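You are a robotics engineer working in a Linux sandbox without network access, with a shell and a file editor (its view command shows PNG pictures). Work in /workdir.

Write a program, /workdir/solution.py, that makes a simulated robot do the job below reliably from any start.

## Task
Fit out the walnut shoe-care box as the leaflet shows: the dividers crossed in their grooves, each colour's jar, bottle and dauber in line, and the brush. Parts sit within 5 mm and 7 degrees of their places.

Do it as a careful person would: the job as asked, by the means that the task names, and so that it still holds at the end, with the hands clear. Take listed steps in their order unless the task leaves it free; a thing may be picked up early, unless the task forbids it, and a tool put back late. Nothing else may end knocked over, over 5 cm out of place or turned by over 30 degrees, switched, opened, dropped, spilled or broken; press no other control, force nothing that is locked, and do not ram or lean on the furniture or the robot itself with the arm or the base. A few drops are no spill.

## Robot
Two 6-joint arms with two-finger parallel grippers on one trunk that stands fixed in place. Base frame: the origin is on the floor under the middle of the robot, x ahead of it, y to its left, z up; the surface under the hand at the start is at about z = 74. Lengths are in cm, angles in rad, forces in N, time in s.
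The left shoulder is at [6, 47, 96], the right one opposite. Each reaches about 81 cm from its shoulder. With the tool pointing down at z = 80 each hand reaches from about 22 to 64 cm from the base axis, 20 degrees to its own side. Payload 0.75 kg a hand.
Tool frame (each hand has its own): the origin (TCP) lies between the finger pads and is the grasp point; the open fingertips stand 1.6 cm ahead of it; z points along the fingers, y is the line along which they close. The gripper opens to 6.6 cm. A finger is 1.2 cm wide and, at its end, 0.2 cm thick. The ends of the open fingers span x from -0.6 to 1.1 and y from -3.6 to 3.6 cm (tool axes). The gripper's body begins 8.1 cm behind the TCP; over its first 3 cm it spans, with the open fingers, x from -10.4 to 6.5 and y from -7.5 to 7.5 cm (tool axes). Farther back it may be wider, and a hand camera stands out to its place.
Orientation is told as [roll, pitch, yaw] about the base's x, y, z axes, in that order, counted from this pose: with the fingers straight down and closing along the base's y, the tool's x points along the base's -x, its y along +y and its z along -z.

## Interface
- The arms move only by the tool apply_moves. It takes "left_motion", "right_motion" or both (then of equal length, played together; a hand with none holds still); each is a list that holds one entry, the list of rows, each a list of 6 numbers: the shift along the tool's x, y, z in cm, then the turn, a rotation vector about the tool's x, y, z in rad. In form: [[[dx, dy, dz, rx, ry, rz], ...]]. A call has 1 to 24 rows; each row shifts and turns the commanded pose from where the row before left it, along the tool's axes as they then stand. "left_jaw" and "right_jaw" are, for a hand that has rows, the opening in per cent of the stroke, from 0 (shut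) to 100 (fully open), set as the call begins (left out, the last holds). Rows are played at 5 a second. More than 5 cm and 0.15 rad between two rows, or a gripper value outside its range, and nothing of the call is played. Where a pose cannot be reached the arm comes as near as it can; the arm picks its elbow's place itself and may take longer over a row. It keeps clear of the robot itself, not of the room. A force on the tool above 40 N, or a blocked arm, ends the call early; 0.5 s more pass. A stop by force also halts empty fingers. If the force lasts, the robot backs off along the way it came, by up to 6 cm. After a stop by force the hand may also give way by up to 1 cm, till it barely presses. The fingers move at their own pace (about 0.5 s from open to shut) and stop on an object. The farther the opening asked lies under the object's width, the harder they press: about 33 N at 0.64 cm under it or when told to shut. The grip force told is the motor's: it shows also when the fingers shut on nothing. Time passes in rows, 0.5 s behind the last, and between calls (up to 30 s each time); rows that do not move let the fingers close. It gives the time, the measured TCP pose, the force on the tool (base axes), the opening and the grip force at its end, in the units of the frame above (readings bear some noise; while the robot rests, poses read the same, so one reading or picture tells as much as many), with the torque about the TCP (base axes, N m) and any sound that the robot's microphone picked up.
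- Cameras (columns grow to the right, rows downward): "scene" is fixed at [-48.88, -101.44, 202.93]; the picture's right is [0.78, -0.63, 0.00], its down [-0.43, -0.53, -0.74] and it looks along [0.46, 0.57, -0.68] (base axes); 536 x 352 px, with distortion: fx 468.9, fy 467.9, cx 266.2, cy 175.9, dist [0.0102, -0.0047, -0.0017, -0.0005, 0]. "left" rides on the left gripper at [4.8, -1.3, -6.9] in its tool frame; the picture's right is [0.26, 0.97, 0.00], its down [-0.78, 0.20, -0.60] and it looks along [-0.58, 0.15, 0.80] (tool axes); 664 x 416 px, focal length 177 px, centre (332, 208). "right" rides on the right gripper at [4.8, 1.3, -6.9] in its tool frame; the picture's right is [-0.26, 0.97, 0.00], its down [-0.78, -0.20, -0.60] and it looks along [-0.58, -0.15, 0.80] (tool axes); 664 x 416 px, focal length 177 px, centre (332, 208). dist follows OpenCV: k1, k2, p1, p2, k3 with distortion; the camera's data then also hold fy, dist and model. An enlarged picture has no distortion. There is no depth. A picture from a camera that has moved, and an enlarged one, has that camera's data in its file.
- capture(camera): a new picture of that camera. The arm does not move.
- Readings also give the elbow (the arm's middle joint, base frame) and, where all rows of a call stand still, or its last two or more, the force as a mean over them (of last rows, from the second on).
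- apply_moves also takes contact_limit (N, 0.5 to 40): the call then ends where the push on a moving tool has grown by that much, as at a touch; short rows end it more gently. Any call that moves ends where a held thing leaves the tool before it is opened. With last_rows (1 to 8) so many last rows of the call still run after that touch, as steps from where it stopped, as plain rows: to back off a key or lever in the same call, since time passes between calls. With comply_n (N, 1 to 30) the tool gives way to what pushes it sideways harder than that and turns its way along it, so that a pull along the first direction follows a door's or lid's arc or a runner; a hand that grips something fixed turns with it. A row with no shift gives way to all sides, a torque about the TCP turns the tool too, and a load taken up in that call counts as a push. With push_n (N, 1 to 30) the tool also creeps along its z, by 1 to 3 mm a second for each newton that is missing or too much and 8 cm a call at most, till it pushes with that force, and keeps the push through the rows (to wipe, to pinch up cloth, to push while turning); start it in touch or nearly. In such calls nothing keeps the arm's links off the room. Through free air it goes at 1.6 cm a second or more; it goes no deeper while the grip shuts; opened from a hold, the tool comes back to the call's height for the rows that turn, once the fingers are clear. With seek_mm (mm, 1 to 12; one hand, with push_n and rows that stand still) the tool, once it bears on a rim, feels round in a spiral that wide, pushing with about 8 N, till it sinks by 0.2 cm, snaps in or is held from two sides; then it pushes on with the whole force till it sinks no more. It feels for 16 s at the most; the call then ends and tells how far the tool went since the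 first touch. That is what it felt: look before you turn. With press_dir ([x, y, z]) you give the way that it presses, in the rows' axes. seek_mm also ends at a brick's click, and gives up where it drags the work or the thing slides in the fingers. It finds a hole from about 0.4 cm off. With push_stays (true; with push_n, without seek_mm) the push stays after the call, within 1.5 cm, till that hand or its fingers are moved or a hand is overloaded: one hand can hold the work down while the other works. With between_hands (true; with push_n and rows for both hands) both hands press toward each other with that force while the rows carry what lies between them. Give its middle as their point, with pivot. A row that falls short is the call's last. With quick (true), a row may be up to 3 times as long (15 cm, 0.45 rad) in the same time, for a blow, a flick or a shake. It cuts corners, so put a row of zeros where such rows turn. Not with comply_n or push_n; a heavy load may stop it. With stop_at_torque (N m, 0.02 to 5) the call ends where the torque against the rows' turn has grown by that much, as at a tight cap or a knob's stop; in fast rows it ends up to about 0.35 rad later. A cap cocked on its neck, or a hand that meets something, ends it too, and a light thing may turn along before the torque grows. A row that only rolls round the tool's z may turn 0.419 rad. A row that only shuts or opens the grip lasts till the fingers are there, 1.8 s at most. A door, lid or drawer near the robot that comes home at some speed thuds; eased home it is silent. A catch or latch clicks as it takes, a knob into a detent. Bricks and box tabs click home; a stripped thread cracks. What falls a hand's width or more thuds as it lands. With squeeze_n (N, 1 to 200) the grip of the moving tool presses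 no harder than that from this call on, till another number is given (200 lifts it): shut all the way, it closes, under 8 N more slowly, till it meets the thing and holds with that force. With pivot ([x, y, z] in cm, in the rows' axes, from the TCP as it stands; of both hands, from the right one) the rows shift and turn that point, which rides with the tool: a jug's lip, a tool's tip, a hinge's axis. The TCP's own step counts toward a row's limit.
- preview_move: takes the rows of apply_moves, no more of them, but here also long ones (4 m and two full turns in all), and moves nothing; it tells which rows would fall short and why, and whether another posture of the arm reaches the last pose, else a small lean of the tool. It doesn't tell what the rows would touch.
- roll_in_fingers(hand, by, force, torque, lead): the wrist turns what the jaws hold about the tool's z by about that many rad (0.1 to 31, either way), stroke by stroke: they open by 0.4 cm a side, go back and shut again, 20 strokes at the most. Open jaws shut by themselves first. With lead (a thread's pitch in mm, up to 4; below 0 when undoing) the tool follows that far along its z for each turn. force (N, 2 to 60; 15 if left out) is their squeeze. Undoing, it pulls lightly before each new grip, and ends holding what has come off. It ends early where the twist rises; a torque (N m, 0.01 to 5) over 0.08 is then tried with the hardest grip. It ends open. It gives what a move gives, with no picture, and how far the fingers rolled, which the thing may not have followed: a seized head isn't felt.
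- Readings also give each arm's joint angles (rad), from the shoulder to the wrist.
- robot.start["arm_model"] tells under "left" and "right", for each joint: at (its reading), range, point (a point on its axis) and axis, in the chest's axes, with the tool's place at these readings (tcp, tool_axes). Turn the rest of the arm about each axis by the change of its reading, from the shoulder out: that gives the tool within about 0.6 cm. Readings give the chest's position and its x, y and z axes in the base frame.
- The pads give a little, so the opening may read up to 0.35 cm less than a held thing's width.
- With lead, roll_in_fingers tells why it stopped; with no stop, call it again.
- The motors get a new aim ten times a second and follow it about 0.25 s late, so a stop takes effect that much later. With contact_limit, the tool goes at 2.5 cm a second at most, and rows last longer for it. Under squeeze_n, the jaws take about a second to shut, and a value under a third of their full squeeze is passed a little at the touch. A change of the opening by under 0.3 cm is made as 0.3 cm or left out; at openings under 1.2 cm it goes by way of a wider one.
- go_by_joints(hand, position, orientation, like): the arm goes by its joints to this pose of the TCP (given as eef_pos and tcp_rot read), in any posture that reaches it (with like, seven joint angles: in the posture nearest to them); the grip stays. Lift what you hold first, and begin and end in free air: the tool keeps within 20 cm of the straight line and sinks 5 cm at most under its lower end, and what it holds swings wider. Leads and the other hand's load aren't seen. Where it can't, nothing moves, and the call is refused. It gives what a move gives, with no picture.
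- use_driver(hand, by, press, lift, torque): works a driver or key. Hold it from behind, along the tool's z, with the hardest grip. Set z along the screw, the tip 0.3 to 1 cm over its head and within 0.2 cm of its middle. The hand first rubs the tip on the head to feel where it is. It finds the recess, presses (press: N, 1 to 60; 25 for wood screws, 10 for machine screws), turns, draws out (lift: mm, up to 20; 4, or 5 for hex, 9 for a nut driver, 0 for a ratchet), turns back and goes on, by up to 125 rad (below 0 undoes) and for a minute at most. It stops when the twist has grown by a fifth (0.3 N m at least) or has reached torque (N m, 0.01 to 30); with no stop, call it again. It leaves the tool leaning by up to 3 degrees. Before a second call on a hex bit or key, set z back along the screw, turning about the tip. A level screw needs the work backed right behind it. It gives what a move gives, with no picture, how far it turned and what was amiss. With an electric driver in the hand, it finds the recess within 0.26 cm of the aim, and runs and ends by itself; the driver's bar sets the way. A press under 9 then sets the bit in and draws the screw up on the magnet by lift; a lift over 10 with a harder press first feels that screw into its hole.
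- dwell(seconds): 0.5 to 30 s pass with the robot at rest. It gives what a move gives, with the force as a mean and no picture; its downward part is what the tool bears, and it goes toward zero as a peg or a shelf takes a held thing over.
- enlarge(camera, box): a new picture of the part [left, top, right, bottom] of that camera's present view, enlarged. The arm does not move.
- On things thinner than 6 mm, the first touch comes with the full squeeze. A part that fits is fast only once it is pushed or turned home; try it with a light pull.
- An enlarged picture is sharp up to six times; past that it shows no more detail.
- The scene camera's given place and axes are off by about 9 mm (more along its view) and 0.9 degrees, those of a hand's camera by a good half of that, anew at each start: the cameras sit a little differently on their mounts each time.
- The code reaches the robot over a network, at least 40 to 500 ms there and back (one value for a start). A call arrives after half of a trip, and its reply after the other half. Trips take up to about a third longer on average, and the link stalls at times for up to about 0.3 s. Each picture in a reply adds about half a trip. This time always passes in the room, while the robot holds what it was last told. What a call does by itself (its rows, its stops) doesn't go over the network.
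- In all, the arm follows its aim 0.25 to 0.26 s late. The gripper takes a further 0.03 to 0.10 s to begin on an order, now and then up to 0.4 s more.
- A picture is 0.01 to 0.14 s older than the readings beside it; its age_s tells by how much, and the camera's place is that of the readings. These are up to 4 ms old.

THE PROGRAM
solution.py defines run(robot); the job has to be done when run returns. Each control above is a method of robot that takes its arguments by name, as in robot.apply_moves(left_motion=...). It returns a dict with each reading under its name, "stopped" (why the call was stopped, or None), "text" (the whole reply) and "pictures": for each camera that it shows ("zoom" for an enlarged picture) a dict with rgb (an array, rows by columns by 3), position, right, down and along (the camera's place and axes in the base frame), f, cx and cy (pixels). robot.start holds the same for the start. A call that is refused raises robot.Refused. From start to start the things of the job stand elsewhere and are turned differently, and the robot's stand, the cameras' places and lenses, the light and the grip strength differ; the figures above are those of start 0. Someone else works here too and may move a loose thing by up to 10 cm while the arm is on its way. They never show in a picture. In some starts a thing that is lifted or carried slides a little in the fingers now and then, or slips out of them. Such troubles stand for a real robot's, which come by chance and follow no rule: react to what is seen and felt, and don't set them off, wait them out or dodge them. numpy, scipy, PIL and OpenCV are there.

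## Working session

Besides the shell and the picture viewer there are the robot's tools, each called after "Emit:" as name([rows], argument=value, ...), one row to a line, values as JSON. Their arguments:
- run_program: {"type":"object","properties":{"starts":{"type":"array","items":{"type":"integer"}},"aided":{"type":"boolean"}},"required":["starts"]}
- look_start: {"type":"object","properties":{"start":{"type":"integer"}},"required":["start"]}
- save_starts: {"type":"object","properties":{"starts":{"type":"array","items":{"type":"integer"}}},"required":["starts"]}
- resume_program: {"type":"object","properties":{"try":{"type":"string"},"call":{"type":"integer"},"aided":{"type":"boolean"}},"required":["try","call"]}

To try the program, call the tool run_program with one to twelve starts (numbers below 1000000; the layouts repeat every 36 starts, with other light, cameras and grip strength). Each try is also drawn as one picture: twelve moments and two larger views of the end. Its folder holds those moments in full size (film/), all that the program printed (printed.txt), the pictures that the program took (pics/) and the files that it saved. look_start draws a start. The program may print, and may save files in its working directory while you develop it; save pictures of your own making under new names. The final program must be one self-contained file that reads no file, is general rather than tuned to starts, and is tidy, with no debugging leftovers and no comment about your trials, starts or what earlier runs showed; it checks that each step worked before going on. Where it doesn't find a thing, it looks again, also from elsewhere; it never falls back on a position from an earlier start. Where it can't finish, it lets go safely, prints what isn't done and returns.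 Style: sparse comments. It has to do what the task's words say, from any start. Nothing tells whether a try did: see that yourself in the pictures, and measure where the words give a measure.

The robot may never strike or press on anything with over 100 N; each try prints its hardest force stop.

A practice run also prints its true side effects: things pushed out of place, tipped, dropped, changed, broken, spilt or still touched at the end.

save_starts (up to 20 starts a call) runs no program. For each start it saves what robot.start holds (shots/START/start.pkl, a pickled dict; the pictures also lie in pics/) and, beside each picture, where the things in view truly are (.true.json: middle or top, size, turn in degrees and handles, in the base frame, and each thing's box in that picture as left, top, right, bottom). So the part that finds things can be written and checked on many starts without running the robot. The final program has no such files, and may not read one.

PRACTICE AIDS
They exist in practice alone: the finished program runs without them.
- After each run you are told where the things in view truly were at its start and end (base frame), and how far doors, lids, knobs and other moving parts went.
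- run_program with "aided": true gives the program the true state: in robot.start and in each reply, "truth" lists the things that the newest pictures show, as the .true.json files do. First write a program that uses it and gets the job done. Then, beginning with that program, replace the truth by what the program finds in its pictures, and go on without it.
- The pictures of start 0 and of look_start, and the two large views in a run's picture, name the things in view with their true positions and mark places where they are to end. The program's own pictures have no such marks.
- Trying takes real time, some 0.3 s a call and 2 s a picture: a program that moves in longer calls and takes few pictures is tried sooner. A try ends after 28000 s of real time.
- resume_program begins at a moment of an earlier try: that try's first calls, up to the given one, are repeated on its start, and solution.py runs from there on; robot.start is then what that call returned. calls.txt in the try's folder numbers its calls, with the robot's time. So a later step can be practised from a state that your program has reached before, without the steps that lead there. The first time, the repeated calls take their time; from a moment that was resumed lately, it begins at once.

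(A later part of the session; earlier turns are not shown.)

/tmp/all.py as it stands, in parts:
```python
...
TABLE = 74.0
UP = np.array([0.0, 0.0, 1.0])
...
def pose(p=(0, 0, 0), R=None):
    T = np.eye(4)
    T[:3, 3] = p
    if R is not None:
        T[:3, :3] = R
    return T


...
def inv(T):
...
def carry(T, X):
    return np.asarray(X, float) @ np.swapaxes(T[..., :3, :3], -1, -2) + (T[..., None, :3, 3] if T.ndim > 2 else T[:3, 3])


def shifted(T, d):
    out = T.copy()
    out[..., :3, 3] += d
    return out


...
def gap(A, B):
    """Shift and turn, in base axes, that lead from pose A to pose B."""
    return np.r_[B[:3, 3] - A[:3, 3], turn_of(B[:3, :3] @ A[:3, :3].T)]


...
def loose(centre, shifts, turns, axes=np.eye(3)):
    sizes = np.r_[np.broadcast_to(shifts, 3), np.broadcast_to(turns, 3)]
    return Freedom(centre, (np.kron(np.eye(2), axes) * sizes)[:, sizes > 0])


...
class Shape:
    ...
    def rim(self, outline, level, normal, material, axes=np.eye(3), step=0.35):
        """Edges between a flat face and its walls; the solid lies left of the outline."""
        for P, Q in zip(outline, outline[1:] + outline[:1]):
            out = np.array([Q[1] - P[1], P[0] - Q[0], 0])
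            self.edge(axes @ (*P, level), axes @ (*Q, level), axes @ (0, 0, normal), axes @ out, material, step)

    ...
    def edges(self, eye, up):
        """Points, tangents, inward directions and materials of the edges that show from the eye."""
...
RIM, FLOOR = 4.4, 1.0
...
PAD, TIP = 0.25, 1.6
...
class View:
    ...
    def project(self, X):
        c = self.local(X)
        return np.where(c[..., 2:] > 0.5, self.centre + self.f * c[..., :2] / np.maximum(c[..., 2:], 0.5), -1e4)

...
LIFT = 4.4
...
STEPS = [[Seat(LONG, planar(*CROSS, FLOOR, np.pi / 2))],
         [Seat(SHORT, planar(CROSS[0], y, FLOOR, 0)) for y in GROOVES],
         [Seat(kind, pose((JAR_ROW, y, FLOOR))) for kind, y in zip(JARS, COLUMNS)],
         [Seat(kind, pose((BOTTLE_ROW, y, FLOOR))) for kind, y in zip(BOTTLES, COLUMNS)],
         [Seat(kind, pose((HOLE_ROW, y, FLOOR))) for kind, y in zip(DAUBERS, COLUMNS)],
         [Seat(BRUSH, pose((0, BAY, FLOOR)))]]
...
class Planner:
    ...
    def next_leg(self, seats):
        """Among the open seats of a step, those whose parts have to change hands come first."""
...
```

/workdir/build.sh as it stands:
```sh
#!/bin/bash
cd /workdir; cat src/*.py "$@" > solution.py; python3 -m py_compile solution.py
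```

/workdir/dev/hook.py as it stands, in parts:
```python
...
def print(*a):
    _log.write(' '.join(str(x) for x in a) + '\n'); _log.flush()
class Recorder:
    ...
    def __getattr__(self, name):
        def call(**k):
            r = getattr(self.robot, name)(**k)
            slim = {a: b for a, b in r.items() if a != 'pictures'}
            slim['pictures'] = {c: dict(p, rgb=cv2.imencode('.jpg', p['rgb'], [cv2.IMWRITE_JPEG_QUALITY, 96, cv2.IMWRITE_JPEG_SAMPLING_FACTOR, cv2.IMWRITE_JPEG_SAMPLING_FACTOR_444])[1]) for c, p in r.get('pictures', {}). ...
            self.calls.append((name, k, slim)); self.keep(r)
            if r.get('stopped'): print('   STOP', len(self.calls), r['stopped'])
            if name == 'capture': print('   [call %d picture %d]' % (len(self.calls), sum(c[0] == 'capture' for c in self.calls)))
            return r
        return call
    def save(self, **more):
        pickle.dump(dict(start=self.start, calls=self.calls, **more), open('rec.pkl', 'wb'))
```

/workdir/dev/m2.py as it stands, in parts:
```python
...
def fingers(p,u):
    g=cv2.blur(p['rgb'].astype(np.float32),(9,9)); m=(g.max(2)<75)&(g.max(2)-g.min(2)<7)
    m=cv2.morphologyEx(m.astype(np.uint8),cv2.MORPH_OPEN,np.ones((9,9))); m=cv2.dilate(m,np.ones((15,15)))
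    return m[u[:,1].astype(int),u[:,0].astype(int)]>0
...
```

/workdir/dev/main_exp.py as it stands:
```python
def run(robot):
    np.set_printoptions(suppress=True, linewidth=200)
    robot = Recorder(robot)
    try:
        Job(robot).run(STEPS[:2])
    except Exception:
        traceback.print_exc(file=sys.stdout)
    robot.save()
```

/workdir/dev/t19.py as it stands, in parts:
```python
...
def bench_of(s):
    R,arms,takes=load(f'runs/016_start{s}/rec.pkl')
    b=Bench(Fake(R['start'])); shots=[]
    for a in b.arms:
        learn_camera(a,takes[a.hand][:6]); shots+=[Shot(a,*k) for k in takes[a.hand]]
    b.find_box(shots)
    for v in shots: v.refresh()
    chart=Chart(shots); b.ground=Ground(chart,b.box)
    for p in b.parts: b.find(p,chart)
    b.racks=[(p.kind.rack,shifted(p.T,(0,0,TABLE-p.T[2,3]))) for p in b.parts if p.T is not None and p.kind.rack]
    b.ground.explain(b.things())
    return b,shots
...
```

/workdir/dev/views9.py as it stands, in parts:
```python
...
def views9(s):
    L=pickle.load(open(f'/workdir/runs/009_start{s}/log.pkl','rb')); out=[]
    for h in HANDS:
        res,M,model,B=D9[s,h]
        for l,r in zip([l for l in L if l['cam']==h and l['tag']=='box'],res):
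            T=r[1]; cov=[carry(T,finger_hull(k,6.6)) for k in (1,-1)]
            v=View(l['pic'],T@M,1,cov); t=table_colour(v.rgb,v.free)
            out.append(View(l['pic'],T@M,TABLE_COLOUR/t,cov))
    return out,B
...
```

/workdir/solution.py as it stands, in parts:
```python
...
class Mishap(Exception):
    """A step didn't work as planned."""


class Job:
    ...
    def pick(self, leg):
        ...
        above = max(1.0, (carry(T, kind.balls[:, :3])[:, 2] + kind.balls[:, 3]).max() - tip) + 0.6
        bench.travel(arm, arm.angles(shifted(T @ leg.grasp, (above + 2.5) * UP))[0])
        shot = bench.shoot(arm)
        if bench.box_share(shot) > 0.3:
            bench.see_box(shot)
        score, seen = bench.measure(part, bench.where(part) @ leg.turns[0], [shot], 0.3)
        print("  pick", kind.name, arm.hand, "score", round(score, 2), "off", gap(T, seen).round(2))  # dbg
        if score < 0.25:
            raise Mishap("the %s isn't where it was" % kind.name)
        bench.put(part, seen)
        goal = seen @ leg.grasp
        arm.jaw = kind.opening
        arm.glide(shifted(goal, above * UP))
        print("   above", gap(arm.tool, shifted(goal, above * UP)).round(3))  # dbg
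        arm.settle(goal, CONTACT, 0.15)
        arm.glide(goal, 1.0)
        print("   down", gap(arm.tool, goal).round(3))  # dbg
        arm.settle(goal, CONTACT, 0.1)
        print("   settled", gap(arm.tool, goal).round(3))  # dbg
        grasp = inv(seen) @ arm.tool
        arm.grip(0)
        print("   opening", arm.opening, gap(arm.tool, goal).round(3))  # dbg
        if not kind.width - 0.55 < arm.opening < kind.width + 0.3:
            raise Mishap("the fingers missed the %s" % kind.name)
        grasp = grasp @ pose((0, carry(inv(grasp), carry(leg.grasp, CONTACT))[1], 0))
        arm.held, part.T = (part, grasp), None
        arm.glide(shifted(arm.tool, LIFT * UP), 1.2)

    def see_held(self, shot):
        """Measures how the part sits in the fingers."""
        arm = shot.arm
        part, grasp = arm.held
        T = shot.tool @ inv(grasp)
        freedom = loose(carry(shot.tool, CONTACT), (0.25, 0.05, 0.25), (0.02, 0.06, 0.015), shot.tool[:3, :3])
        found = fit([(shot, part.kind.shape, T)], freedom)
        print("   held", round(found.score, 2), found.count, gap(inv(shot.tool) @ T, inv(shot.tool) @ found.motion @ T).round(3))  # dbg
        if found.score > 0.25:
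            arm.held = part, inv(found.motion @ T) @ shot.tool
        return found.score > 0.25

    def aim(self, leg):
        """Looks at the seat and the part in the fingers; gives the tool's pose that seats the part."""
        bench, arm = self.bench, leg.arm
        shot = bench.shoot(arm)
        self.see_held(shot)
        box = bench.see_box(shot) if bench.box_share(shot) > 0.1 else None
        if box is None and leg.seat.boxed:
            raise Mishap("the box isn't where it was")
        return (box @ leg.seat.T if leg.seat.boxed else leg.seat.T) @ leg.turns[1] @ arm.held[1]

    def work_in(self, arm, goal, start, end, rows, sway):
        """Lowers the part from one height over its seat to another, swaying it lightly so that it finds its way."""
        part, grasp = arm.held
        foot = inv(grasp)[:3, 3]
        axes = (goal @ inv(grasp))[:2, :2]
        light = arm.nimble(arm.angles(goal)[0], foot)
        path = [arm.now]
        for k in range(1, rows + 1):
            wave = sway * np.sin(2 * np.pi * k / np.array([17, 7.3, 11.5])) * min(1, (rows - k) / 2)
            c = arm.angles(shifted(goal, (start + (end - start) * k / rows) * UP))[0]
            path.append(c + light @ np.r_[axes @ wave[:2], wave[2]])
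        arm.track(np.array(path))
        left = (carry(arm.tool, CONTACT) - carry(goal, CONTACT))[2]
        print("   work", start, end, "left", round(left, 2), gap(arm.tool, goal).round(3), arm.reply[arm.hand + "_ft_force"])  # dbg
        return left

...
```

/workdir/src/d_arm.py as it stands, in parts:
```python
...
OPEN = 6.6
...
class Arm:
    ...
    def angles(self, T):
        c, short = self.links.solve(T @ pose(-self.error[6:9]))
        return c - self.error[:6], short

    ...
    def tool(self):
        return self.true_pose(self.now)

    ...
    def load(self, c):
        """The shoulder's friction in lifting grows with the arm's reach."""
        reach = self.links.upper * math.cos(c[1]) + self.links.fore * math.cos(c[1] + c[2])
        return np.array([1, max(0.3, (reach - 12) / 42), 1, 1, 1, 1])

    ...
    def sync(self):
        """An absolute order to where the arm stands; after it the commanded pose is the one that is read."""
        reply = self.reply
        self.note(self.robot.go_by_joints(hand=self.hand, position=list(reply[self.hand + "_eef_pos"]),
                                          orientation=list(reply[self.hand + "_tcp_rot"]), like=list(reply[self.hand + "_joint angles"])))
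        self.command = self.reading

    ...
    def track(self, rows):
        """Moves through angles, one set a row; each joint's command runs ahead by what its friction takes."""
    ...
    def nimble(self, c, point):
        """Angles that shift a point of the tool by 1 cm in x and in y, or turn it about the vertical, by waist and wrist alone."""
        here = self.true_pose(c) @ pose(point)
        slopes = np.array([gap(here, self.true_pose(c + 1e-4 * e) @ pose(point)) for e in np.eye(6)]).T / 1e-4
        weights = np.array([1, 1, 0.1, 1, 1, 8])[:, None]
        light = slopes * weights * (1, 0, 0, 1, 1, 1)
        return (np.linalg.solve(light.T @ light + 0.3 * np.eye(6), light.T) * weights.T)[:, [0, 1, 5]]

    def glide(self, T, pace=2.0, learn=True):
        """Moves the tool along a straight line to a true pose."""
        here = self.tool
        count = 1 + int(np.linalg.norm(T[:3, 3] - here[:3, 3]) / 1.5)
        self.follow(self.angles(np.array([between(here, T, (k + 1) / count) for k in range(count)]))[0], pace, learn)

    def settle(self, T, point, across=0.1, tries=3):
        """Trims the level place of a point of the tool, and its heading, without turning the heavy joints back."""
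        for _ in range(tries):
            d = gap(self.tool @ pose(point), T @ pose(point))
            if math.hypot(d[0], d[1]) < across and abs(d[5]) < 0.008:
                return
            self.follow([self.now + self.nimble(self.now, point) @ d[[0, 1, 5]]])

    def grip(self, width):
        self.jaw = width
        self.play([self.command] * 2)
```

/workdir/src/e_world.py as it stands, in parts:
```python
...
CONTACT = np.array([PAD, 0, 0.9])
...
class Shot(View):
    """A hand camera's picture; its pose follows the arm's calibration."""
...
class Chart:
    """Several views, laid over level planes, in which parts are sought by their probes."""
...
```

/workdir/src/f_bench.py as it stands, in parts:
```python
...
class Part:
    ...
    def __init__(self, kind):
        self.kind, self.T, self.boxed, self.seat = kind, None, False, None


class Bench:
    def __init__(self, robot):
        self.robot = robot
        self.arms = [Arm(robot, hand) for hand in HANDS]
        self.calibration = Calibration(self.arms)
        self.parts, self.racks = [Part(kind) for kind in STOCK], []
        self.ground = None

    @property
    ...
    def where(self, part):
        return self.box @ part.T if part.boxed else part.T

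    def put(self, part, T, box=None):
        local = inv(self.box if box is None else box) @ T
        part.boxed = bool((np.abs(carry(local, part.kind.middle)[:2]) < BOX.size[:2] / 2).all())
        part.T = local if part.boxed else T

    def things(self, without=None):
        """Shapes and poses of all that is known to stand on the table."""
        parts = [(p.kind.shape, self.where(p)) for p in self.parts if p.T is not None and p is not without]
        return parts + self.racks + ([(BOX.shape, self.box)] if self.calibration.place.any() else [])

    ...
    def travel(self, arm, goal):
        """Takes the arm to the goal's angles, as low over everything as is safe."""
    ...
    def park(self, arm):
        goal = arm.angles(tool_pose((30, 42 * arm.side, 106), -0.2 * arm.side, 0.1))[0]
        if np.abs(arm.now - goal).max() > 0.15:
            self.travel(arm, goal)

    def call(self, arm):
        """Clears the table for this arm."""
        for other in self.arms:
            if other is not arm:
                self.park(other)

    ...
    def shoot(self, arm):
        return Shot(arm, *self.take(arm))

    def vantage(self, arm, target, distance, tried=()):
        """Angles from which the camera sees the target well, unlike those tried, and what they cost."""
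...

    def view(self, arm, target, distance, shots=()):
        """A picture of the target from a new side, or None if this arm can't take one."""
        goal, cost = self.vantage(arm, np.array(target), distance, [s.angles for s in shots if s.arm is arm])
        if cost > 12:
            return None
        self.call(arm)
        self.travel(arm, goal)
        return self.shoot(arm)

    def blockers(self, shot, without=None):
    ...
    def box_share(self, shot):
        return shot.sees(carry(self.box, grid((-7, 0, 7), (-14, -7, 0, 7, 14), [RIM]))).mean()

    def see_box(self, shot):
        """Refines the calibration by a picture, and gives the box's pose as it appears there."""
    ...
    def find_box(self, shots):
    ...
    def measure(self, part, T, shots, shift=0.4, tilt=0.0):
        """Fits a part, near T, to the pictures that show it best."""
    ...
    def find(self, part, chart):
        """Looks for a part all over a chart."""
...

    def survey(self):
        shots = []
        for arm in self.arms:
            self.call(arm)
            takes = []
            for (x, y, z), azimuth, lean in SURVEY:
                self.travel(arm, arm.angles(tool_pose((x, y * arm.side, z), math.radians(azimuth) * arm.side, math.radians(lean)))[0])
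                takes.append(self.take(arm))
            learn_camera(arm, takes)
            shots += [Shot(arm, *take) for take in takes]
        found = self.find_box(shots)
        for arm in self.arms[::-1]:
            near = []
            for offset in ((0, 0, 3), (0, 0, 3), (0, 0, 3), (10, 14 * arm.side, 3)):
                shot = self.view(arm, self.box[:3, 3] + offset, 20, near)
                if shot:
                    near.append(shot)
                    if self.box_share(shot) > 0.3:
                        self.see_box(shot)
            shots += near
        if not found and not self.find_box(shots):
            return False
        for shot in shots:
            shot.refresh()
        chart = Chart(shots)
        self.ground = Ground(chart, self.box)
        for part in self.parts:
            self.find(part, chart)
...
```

```bash
cd /workdir && sed -n '/find brush/,$p' runs/017_start1/log.txt | grep -v '\[call' | cut -c1-130 | head -90
```

```text
   find brush 1.76 0.55 [ 50.1 -24.   74. ]
   box fit 0.71 262 [ 0.016 -0.06   0.005 -0.001 -0.005 -0.001]
  pick long divider right score 0.66 off [ 0.07 -0.05 -0.04  0.    0.   -0.  ]
   above [-0.265 -0.002 -0.168  0.001  0.008  0.002]
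   down [ 0.052 -0.002  0.037  0.002  0.005 -0.005]
   settled [ 0.052 -0.002  0.037  0.002  0.005 -0.005]
   opening 0.5 [ 0.005 -0.023  0.057 -0.001  0.007 -0.007]
   held 0.7 90 [ 0.033  0.01   0.039 -0.001  0.002 -0.004]
   box fit 0.68 235 [-0.015 -0.055 -0.035 -0.003 -0.002 -0.   ]
   hover [-0.038 -0.06  -0.095 -0.001  0.001 -0.005]
   held 0.69 90 [-0.006  0.002  0.011 -0.    -0.    -0.001]
   box fit 0.68 219 [-0.016 -0.007 -0.007 -0.002 -0.002 -0.   ]
   hover [-0.044 -0.033 -0.066  0.     0.001 -0.006]
   work 3.7 2.8000000000000003 left 2.84 [ 0.053  0.052 -2.835  0.002 -0.    -0.003] [0.1, -0.7, 1.2]
   held 0.67 90 [ 0.001 -0.011  0.004  0.003  0.002  0.   ]
   box fit 0.68 201 [ 0.012 -0.03   0.004 -0.002 -0.003  0.   ]
   work 2.8000000000000003 2.2 left 2.17 [ 0.019  0.014 -2.171 -0.001  0.001  0.001] [5.0, 4.1, 2.3]
   held 0.66 90 [ 0.021 -0.002  0.025  0.001  0.006 -0.002]
   box fit 0.67 192 [ 0.033  0.022 -0.009 -0.001 -0.003 -0.   ]
   work 2.2 -0.3 left -0.07 [-0.012 -0.043  0.07   0.     0.002 -0.001] [1.2, -1.3, 5.7]
   held 0.65 90 [-0.019  0.009 -0.014 -0.004 -0.005  0.001]
   box fit 0.66 145 [ 0.046  0.052 -0.002 -0.    -0.004  0.001]
   box fit 0.69 478 [ 0.036  0.055 -0.014 -0.001 -0.003 -0.001]
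  placed long divider 0.74 [-0.009 -0.074  0.094 -0.007 -0.009 -0.002]
  pick short divider right score 0.58 off [ 0.06 -0.05 -0.05  0.    0.   -0.01]
   above [-0.124 -0.19  -0.317 -0.007  0.007  0.001]
   down [-0.08   0.026 -0.124  0.001  0.004  0.   ]
   settled [-0.08   0.026 -0.124  0.001  0.004  0.   ]
   opening 0.5 [-0.078  0.024 -0.093 -0.002  0.006  0.001]
   held 0.75 54 [ 0.002  0.006  0.037 -0.005  0.001  0.001]
   box fit 0.62 380 [ 0.007  0.016 -0.006  0.    -0.002  0.   ]
   hover [-0.013  0.018  0.086  0.003 -0.003 -0.004]
   held 0.74 54 [-0.01  -0.003  0.027 -0.001 -0.001 -0.   ]
   box fit 0.61 343 [ 0.033 -0.004 -0.014 -0.    -0.002 -0.001]
   hover [ 0.001  0.016  0.11   0.001 -0.002 -0.005]
   work 3.7 2.8000000000000003 left 2.71 [ 0.025  0.039 -2.71   0.004 -0.     0.   ] [1.0, -0.5, 1.5]
   held 0.67 53 [-0.08   0.014 -0.109 -0.002 -0.026 -0.005]
   box fit 0.58 301 [ 0.009  0.004  0.006 -0.001 -0.002  0.001]
   work 2.8000000000000003 2.2 left 2.08 [ 0.017  0.027 -2.077  0.003 -0.002 -0.001] [0.2, -0.7, 1.0]
   held 0.54 53 [-0.089  0.01  -0.094  0.001 -0.024 -0.003]
   box fit 0.57 280 [ 0.021 -0.007 -0.008 -0.001 -0.001  0.   ]
   work 2.2 -0.3 left -0.07 [-0.096 -0.045  0.067 -0.     0.001 -0.002] [0.7, -1.5, 10.1]
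   held 0.39 52 [-0.145  0.005 -0.134 -0.002 -0.034 -0.   ]
   box fit 0.59 228 [ 0.029 -0.003  0.007 -0.    -0.002  0.002]
   box fit 0.67 540 [ 0.011  0.005 -0.009  0.001 -0.003 -0.002]
  placed short divider 0.67 [ 0.319  0.097  0.613 -0.002 -0.078  0.009]
  pick short divider right score 0.59 off [ 0.04  0.03 -0.05  0.    0.   -0.  ]
   above [ 0.037 -0.069 -0.098 -0.005  0.002  0.004]
   down [-0.004 -0.071 -0.016 -0.005  0.001 -0.005]
   settled [-0.004 -0.071 -0.016 -0.005  0.001 -0.005]
   opening 0.5 [ 0.006 -0.042  0.044 -0.005  0.001 -0.003]
   held 0.79 76 [ 0.025 -0.002 -0.073 -0.01   0.002 -0.004]
   box fit 0.61 420 [-0.018 -0.014  0.014 -0.001 -0.002  0.   ]
   hover [-0.034  0.162  0.457  0.007 -0.002 -0.003]
   held 0.75 78 [ 0.077  0.     0.022 -0.002  0.003  0.   ]
   box fit 0.58 320 [ 0.005  0.028  0.005  0.    -0.002  0.   ]
   hover [ 0.067  0.099  0.623  0.01  -0.    -0.003]
   work 3.7 2.8000000000000003 left 2.93 [ 0.021  0.069 -2.933  0.002 -0.002  0.002] [-1.6, -0.8, 0.6]
   held 0.77 77 [-0.06  -0.012  0.001  0.001 -0.007 -0.003]
   box fit 0.57 296 [-0.026 -0.022 -0.023 -0.    -0.001 -0.   ]
   work 2.8000000000000003 2.2 left 2.32 [ 0.011  0.037 -2.318  0.002  0.003 -0.   ] [-3.7, -4.0, 1.5]
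   held 0.76 77 [-0.001  0.01   0.009 -0.002 -0.005  0.001]
   box fit 0.58 264 [-0.016  0.012 -0.016  0.    -0.002  0.   ]
   work 2.2 -0.3 left -0.06 [-0.039  0.015  0.065  0.001  0.002 -0.002] [-1.0, -0.3, 1.3]
   held 0.5 78 [ 0.019 -0.002 -0.027  0.     0.009  0.   ]
   box fit 0.57 130 [-0.021 -0.001 -0.007 -0.002 -0.     0.   ]
   box fit 0.53 415 [-0.02   0.029 -0.037 -0.001 -0.001  0.001]
  placed short divider 0.63 [ 0.079 -0.011  0.104 -0.004 -0.012 -0.   ]
  pick short divider right score 0.65 off [-0.17  0.04 -0.02  0.    0.   -0.01]
   above [-0.148 -0.229 -0.391 -0.012  0.018 -0.003]
   down [ 0.012  0.006 -0.025 -0.005  0.001  0.001]
   settled [ 0.012  0.006 -0.025 -0.005  0.001  0.001]
   opening 0.5 [-0.038  0.006 -0.025 -0.005  0.001  0.001]
   held 0.53 74 [-0.067 -0.016  0.044 -0.005 -0.015 -0.001]
   box fit 0.73 395 [ 0.055 -0.027 -0.006 -0.003 -0.002 -0.001]
   hover [-0.111 -0.034 -0.176 -0.006  0.007  0.006]
   held 0.56 74 [-0.016 -0.002  0.031 -0.003 -0.006  0.   ]
   box fit 0.71 364 [ 0.013 -0.033 -0.017 -0.003 -0.002 -0.001]
   hover [ 0.075 -0.001 -0.182 -0.002  0.007  0.001]
   work 3.7 2.8000000000000003 left 3.31 [-0.163  0.082 -3.312  0.003  0.01  -0.001] [-0.4, -0.4, 5.8]
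   held 0.53 77 [ 0.003  0.004  0.124  0.003 -0.026  0.003]
   box fit 0.68 325 [ 0.013 -0.023 -0.011 -0.002 -0.001 -0.002]
   work 2.8000000000000003 2.2 left 1.93 [ 0.082  0.131 -1.935  0.008 -0.    -0.003] [1.8, 0.2, 2.3]
   held 0.45 75 [ 0.005  0.003 -0.044 -0.012  0.009 -0.002]
   box fit 0.61 234 [-0.06  -0.092 -0.036 -0.004  0.    -0.001]
   work 2.2 -0.3 left -0.05 [-0.059  0.077  0.052  0.007  0.005 -0.003] [-5.3, -8.2, 5.7]
   held 0.38 75 [ 0.022 -0.01  -0.032  0.003  0.008 -0.001]
   box fit 0.55 133 [-0.08  -0.098 -0.018 -0.003  0.001 -0.003]
   box fit 0.66 388 [-0.042 -0.054 -0.008 -0.003 -0.001  0.001]
  placed short divider 0.58 [-0.015 -0.025  0.069  0.005  0.003 -0.002]
```

```bash
cd /workdir && cat >> dev/hook.py <<'E'
_plain_fit, _fits = fit, {}
def fit(sights, freedom, blockers=(), coarse=True):
    found = _plain_fit(sights, freedom, blockers, coarse)
    for view, shape, T in sights:
        if hasattr(view, 'number') and view.number > 20:
            U = found.motion @ T
            E = shape.edges(carry(inv(U), view.eye), U[2, :3])
            _fits.setdefault(view.number, []).append(view.project(carry(U, E[:, :3])).astype(np.float32))
    return found
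_plain_init, _pictures = Shot.__init__, [0]
def _numbered(self, *a, **k):
    _plain_init(self, *a, **k); self.number = _pictures[0]
Shot.__init__ = _numbered
E
python3 - <<'E'
p='/workdir/dev/hook.py'; s=open(p).read()
s=s.replace("""            if name == 'capture': print('   [call %d picture %d]' % (len(self.calls), sum(c[0] == 'capture' for c in self.calls)))
""","""            if name in ('capture', 'enlarge'):
                _pictures[0] += 1; print('   [call %d picture %d]' % (len(self.calls), _pictures[0]))
""").replace("calls=self.calls, **more","calls=self.calls, fits=_fits, **more")
open(p,'w').write(s)
E
cat > dev/pics.py <<'E'
import pickle,sys,cv2,numpy as np,glob
d=glob.glob('/workdir/runs/'+sys.argv[1]+'*')[0]; R=pickle.load(open(d+'/rec.pkl','rb'))
P=[r for n,k,r in R['calls'] if n in('capture','enlarge')]
ims=[]; opts=[a for a in sys.argv[2:] if '=' in a]; o=dict(a.split('=') for a in opts); sc=float(o.get('s',1.5)); cols=int(o.get('c',2))
for k in [int(a) for a in sys.argv[2:] if '=' not in a]:
    r=P[k-1]; im=cv2.imdecode(list(r['pictures'].values())[0]['rgb'],1)[...,::-1]
    im=np.clip(255*(im/255.)**.75,0,255).astype(np.uint8)
    im=cv2.resize(im,None,fx=sc,fy=sc,interpolation=cv2.INTER_CUBIC)
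    if o.get('e','1')=='1':
      for i,u in enumerate(R.get('fits',{}).get(k,[])[-4:]):
        for x,y in ((u+.5)*sc).astype(int):
            if 0<x<im.shape[1] and 0<y<im.shape[0]: im[y-1:y+1,x]=[(0,255,255),(255,0,255),(255,255,0),(0,255,0)][i%4]
    im=im[:int(float(o.get('h',300))*sc),int(float(o.get('x0',60))*sc):int(float(o.get('x1',604))*sc)].copy()
    cv2.putText(im,str(k),(5,20),0,.7,(255,255,255),2); ims.append(im)
    if 't' in o: print(k,[(t['name'][:14],t['centre'],t['yaw'],t['tilt']) for t in r.get('truth',[]) if o['t'] in t['name']])
ims+=[ims[0]*0]*(-len(ims)%cols)
cv2.imwrite('/workdir/view/a.png',np.vstack([np.hstack(ims[i:i+cols]) for i in range(0,len(ims),cols)]))
E
grep -n -B1 -A0 'held\|placed' runs/017_start1/log.txt | grep 'call' | sed -n 6,11p; python3 dev/pics.py 017 30 31 32 33 34 36 t=short s=1.3 c=2
```

```text
90-   [call 82 picture 29]
94-   [call 84 picture 30]
99-   [call 86 picture 31]
103-   [call 88 picture 32]
107-   [call 90 picture 33]
119-   [call 105 picture 36]
30 [('short divider', [41.8, -6.7, 80.6], 8.0, 0), ('short divider', [31.9, -29.9, 76.5], 11.0, 0), ('short divider', [32.7, -34.0, 76.5], 11.0, 0)]
31 [('short divider', [41.8, -6.8, 79.5], 8.0, 0), ('short divider', [31.9, -29.9, 76.5], 11.0, 0), ('short divider', [32.7, -34.0, 76.5], 11.0, 0)]
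32 [('short divider', [41.8, -6.8, 78.8], 8.0, 0), ('short divider', [31.9, -29.9, 76.5], 11.0, 0), ('short divider', [32.7, -34.0, 76.5], 11.0, 0)]
33 [('short divider', [41.9, -6.7, 76.7], 8.0, 0), ('short divider', [31.9, -29.9, 76.5], 11.0, 0), ('short divider', [32.7, -34.0, 76.5], 11.0, 0)]
34 [('short divider', [41.9, -6.7, 76.7], 8.0, 0), ('short divider', [31.9, -29.9, 76.5], 11.0, 0), ('short divider', [32.7, -34.0, 76.5], 11.0, 0)]
36 [('short divider', [41.9, -6.7, 76.7], 8.0, 0), ('short divider', [41.4, -1.1, 82.2], -172.0, 0), ('short divider', [32.7, -34.0, 76.5], 11.0, 0)]
```

View /workdir/view/a.png

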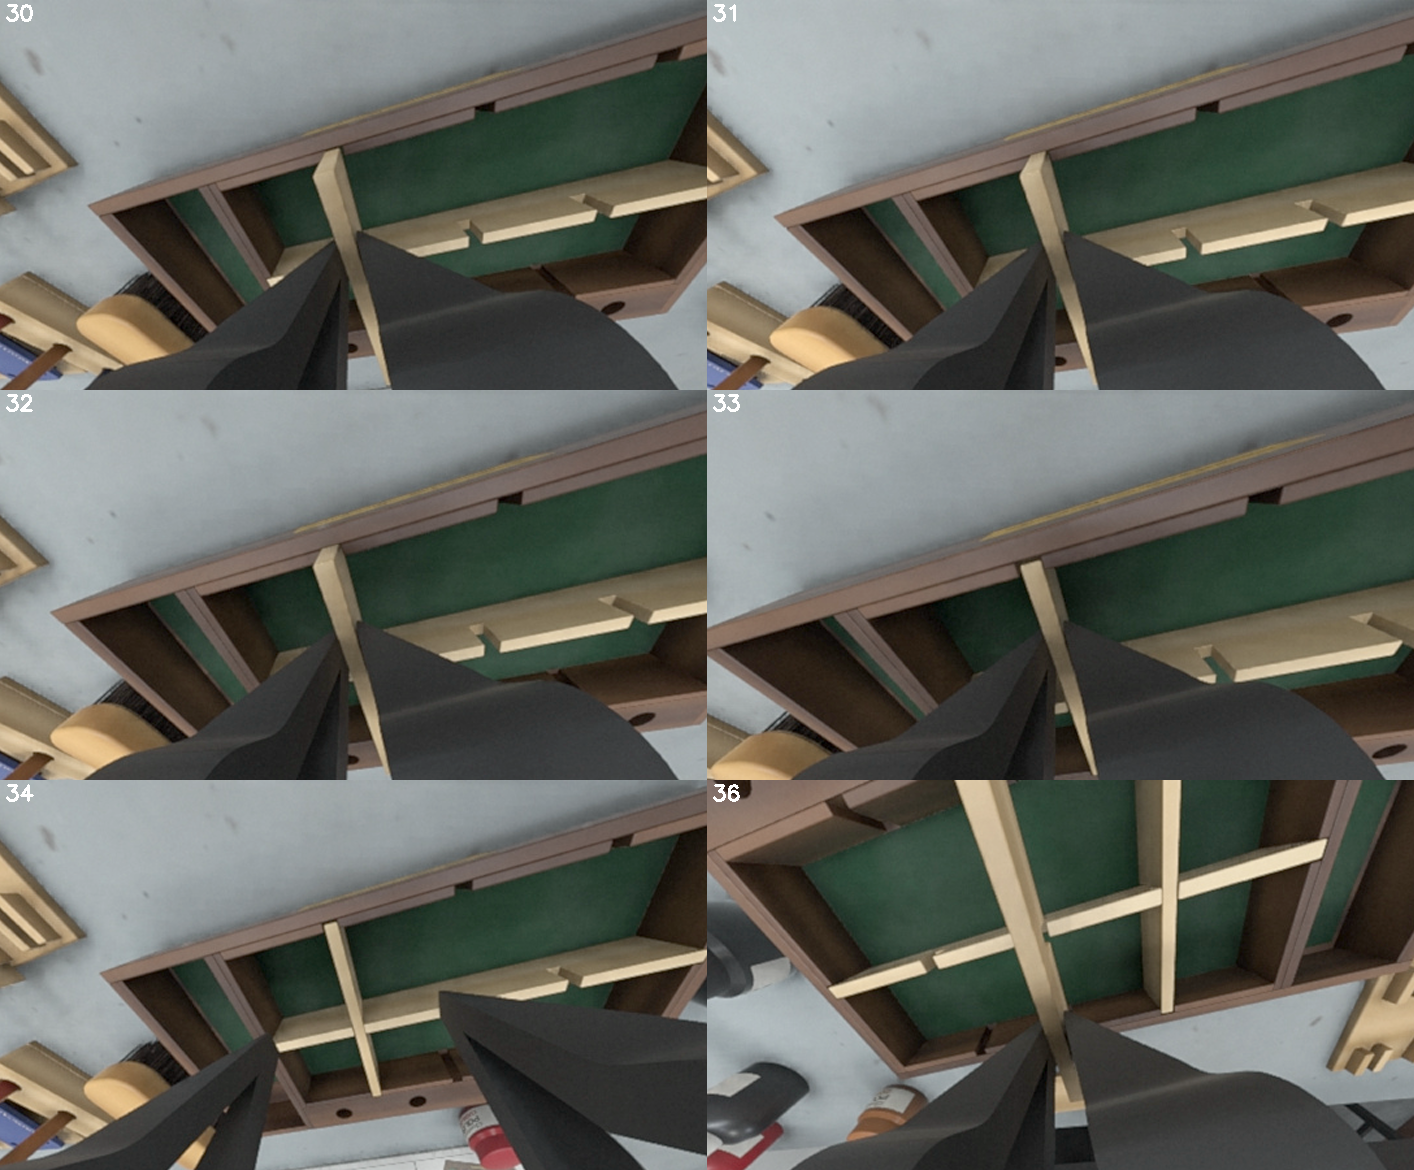

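```bash
cd /workdir && python3 - <<'E'
p='/workdir/src/f_bench.py'; s=open(p).read()
s=s.replace('''        self.kind, self.T, self.boxed, self.seat = kind, None, False, None
''','''        self.kind, self.T, self.boxed, self.seat = kind, None, False, None
        self.last = np.array([45.0, 0.0, TABLE])
''')
s=s.replace('''        part.T = local if part.boxed else T
''','''        part.T, part.last = local if part.boxed else T, carry(T, part.kind.middle)
''')
s=s.replace('''    def view(self, arm, target, distance, shots=()):
        """A picture of the target from a new side, or None if this arm can't take one."""
        goal, cost = self.vantage(arm, np.array(target), distance, [s.angles for s in shots if s.arm is arm])
        if cost > 12:
            return None
        self.call(arm)
        self.travel(arm, goal)
        return self.shoot(arm)
''','''    def view(self, target, distance, shots=(), arms=None):
        """A picture of the target from a new side, by the arm that takes it most easily."""
        offers = []
        for arm in arms or self.arms:
            goal, cost = self.vantage(arm, np.array(target), distance, [s.angles for s in shots if s.arm is arm])
            offers.append((cost + (arm is not self.busy) + 99 * bool(arm.held), arm, goal))
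        _, arm, goal = min(offers, key=lambda offer: offer[0])
        self.call(arm)
        arm.jaw = arm.jaw if arm.held else OPEN
        self.travel(arm, goal)
        return self.shoot(arm)

    def anchor(self, shot):
        """Ties a picture to the box, if it shows it."""
        appears = self.see_box(shot) if self.box_share(shot) > 0.1 else None
        if appears is not None:
            shot.camera = self.box @ inv(appears) @ shot.camera
        return appears is not None
''')
s=s.replace('''        """Clears the table for this arm."""
''','''        """Clears the table for this arm."""
        self.busy = arm
''').replace("        self.ground = None\n","        self.ground = self.busy = None\n")
s=s.replace('''                shot = self.view(arm, self.box[:3, 3] + offset, 20, near)
                if shot:
                    near.append(shot)
                    if self.box_share(shot) > 0.3:
                        self.see_box(shot)
''','''                near.append(self.view(self.box[:3, 3] + offset, 20, near, [arm]))
                if self.box_share(near[-1]) > 0.3:
                    self.see_box(near[-1])
''')
s=s.replace('''    def survey(self):''','''    def locate(self, part):
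        """Looks for a part around where it was last, from more and more sides."""
        part.T, part.seat, shots = None, None, []
        centre = np.r_[part.last[:2], TABLE + 3]
        for reach in (0, 0, 0, 9, 9, 9):
            angle = 2.1 * len(shots)
            shots.append(self.view(centre + reach * np.array([math.cos(angle), math.sin(angle), 0]), 22, shots))
            self.anchor(shots[-1])
            if len(shots) > 1 and self.find(part, Chart(shots, centre[:2] - 21 - reach, centre[:2] + 21 + reach)):
                return True
        return False

    def relocate_box(self):
        centre, shots = self.box[:3, 3] + 3 * UP, []
        for _ in range(3):
            shots.append(self.view(centre, 26, shots))
        return self.find_box(shots)

    def survey(self):''')
open(p,'w').write(s)
E
cat > src/h_job.py <<'E'


# ---------------------------------------------------------------- the job

class Mishap(Exception):
    """A step didn't work as planned."""


class BoxMoved(Mishap):
    pass


class Job:
    def __init__(self, robot):
        self.bench = Bench(robot)
        self.planner = Planner(self.bench)

    def pick(self, leg):
        bench, arm, part, kind = self.bench, leg.arm, leg.part, leg.part.kind
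        bench.call(arm)
        arm.jaw = OPEN
        T = bench.where(part) @ leg.turns[0]
        tip = carry(T @ leg.grasp, (PAD, 0, TIP))[2]
        above = max(1.0, (carry(T, kind.balls[:, :3])[:, 2] + kind.balls[:, 3]).max() - tip) + 0.6
        bench.travel(arm, arm.angles(shifted(T @ leg.grasp, (above + 2.5) * UP))[0])
        shot = bench.shoot(arm)
        if bench.box_share(shot) > 0.3:
            bench.see_box(shot)
        score, seen = bench.measure(part, bench.where(part) @ leg.turns[0], [shot], 0.3)
        print("  pick", kind.name, arm.hand, "score", round(score, 2), "off", gap(T, seen).round(2), "lean", round(math.degrees(math.acos(-(T @ leg.grasp)[2, 2]))), "relay" * leg.relay)  # dbg
        if score < 0.35:
            part.T = None
            raise Mishap("the %s isn't where it was" % kind.name)
        bench.put(part, seen)
        goal = seen @ leg.grasp
        arm.jaw = kind.opening
        arm.glide(shifted(goal, above * UP))
        arm.settle(goal, CONTACT, 0.15)
        arm.glide(goal, 1.0)
        arm.settle(goal, CONTACT, 0.1)
        grasp = inv(seen) @ arm.tool
        print("   down", gap(arm.tool, goal).round(3))  # dbg
        arm.grip(0)
        print("   opening", arm.opening, gap(arm.tool, goal).round(3))  # dbg
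        if not kind.width - 0.55 < arm.opening < kind.width + 0.3:
            raise Mishap("the fingers missed the %s" % kind.name)
        grasp = grasp @ pose((0, carry(inv(grasp), carry(leg.grasp, CONTACT))[1], 0))
        arm.held, part.T = (part, grasp), None
        arm.glide(shifted(arm.tool, LIFT * UP), 1.2)

    def see_held(self, shot):
        """Measures how the part sits in the fingers."""
        arm = shot.arm
        part, grasp = arm.held
        T, fits = shot.tool @ inv(grasp), []
        for scale in (1, 4):
            freedom = loose(carry(shot.tool, CONTACT), (0.2 * scale, 0.05, 0.2 * scale), (0.015, 0.04 * scale, 0.012), shot.tool[:3, :3])
            fits.append(fit([(shot, part.kind.shape, T)], freedom, self.bench.things()))
        found = fits[fits[1].score > fits[0].score + 0.05]
        print("   held", [round(f.score, 2) for f in fits], found.count, gap(inv(shot.tool) @ T, inv(shot.tool) @ found.motion @ T).round(3))  # dbg
        if found.score > 0.25:
            arm.held = part, inv(found.motion @ T) @ shot.tool

    def aim(self, leg):
        """Looks at the seat and the part in the fingers; gives the tool's pose that seats the part."""
        bench, arm = self.bench, leg.arm
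        shot = bench.shoot(arm)
        self.see_held(shot)
        box = bench.see_box(shot) if bench.box_share(shot) > 0.05 else None
        if box is None and leg.seat.boxed:
            raise BoxMoved("the box isn't where it was")
        return (box @ leg.seat.T if leg.seat.boxed else leg.seat.T) @ leg.turns[1] @ arm.held[1]

    def work_in(self, arm, goal, start, end, rows, sway):
        """Lowers the part from one height over its seat to another, swaying it lightly so that it finds its way."""
        part, grasp = arm.held
        foot = inv(grasp)[:3, 3]
        axes = (goal @ inv(grasp))[:2, :2]
        light = arm.nimble(arm.angles(goal)[0], foot)
        sway = sway * np.array([1, 1, 0.0 if part.kind.round else 0.08])
        path = [arm.now]
        for k in range(1, rows + 1):
            wave = sway * np.sin(2 * np.pi * k / np.array([17, 7.3, 11.5])) * min(1, (rows - k) / 2)
            c = arm.angles(shifted(goal, (start + (end - start) * k / rows) * UP))[0]
            path.append(c + light @ np.r_[axes @ wave[:2], wave[2]])
        arm.track(np.array(path))
        left = (carry(arm.tool, CONTACT) - carry(goal, CONTACT))[2]
        print("   work", round(start, 1), round(end, 1), "left", round(left, 2), gap(arm.tool, goal).round(3))  # dbg
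        return left

    def insert(self, leg):
        """Works a divider or a dauber into its narrow seat; lifts it and aims again while it stays on the rim."""
        arm, depth = leg.arm, RIM - FLOOR
        for sway in (0.12, 0.18, 0.12, 0.25, 0.18, 0.3):
            goal = self.aim(leg)
            foot = inv(arm.held[1])[:3, 3]
            arm.settle(shifted(goal, (depth + 0.5) * UP), foot, 0.06)
            print("   hover", gap(arm.tool, shifted(goal, (depth + 0.5) * UP)).round(3))  # dbg
            self.work_in(arm, goal, depth + 0.3, depth - 0.6, 20, sway)
            if self.work_in(arm, goal, depth - 0.6, depth - 1.1, 14, sway) < depth - 0.6:
                for start, end in ((depth - 1.1, -0.3), (-0.3, -0.7)):
                    if self.work_in(arm, goal, start, end, 18, 0.08 if start > 0 else 0.15) < 0.2:
                        return goal
            arm.glide(shifted(goal, (depth + 1.6) * UP), 1.0, False)
            goal = self.aim(leg)
            arm.glide(shifted(goal, (depth + 0.5) * UP), 1.0)
        raise Mishap("the %s doesn't go in" % leg.part.kind.name)

    def lower(self, leg, goal, depth):
        arm = leg.arm
        for _ in range(4):
            arm.settle(shifted(goal, (depth + 0.5) * UP), inv(arm.held[1])[:3, 3], 0.1)
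            arm.glide(shifted(goal, -0.15 * UP), 0.8, False)
            left = (carry(arm.tool, CONTACT) - carry(goal, CONTACT))[2]
            print("   down", gap(arm.tool, goal).round(3))  # dbg
            if left < 0.12 or self.work_in(arm, goal, -0.15, -0.55, 8, 0.1 if leg.seat.boxed else 0) < 0.3:
                return goal
            arm.glide(shifted(goal, (depth + 1.6) * UP), 1.0, False)
            goal = self.aim(leg)
            arm.glide(shifted(goal, (depth + 0.5) * UP), 1.0)
        raise Mishap("the %s doesn't go down" % leg.part.kind.name)

    def place(self, leg):
        bench, arm, part, kind = self.bench, leg.arm, leg.part, leg.part.kind
        depth = RIM - FLOOR if leg.seat.boxed else 0.0
        goal = bench.where(leg.seat) @ leg.turns[1] @ arm.held[1]
        bench.travel(arm, arm.angles(shifted(goal, (depth + 1.8) * UP))[0])
        goal = self.aim(leg)
        arm.glide(shifted(goal, (depth + 0.5) * UP), 1.0)
        goal = self.insert(leg) if leg.seat.boxed and kind.size[1] < 3 else self.lower(leg, goal, depth)
        bench.put(part, goal @ inv(arm.held[1]))
        self.release(arm)
        shot = bench.shoot(arm)
        bench.anchor(shot)
        score, seen = bench.measure(part, bench.where(part), [shot], 0.25, 0.03)
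        bench.put(part, seen)
        print("  placed", kind.name, round(score, 2), gap(leg.seat.T @ leg.turns[1], part.T).round(3))  # dbg
        if score < 0.3:
            part.T = None
        elif not leg.relay:
            part.seat = leg.seat

    def release(self, arm):
        width, arm.held = arm.opening, None
        arm.grip(min(OPEN, width + 1.0))
        arm.glide(shifted(arm.tool, 2.2 * UP), 1.0)
        arm.jaw = OPEN
        arm.glide(shifted(arm.tool, 3 * UP), 2.0)

    def inspect(self):
        """Checks the seated parts from two sides."""
        bench, shots = self.bench, []
        for _ in range(2):
            shots.append(bench.view(bench.box[:3, 3] + 4 * UP, 17, shots))
            if not bench.anchor(shots[-1]):
                raise BoxMoved("the box isn't where it was")
        for part in [p for p in bench.parts if p.seat]:
            score, seen = bench.measure(part, bench.where(part), shots, 0.2, 0.03)
            off = min((gap(part.seat.T @ t, inv(bench.box) @ seen) for t in part.kind.turns), key=lambda d: abs(d[5]))
            print("  inspect", part.kind.name, round(score, 2), off.round(3))  # dbg

    def run(self):
        bench = self.bench
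        bench.survey()
        for step in STEPS:
            for _ in range(16):
                seats = [seat for seat in step if not any(p.seat is seat for p in bench.parts)]
                if not seats:
                    break
                for part in bench.parts:
                    if part.T is None and not bench.locate(part):
                        raise Mishap("can't find the " + part.kind.name)
                leg = self.planner.next_leg(seats)
                try:
                    self.pick(leg)
                    self.place(leg)
                except (Mishap, Stopped) as trouble:
                    print("MISHAP", trouble, "opening", leg.arm.opening, leg.arm.tool[:3, 3].round(1))  # dbg
                    arm = leg.arm
                    if arm.held and arm.opening > leg.part.kind.width - 0.45:
                        raise
                    if arm.held:
                        leg.part.last = carry(arm.tool @ inv(arm.held[1]), leg.part.kind.middle)
                    self.release(arm)
                    arm.sync()
            self.inspect()
        for arm in bench.arms:
            bench.park(arm)
E
sed -i 's/Job(robot).run(STEPS\[:2\])/Job(robot).run()/; s/traceback.print_exc(file=sys.stdout)/print(traceback.format_exc())/' dev/main_exp.py && ./build.sh dev/hook.py dev/main_exp.py
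```

```text
(no output)
```

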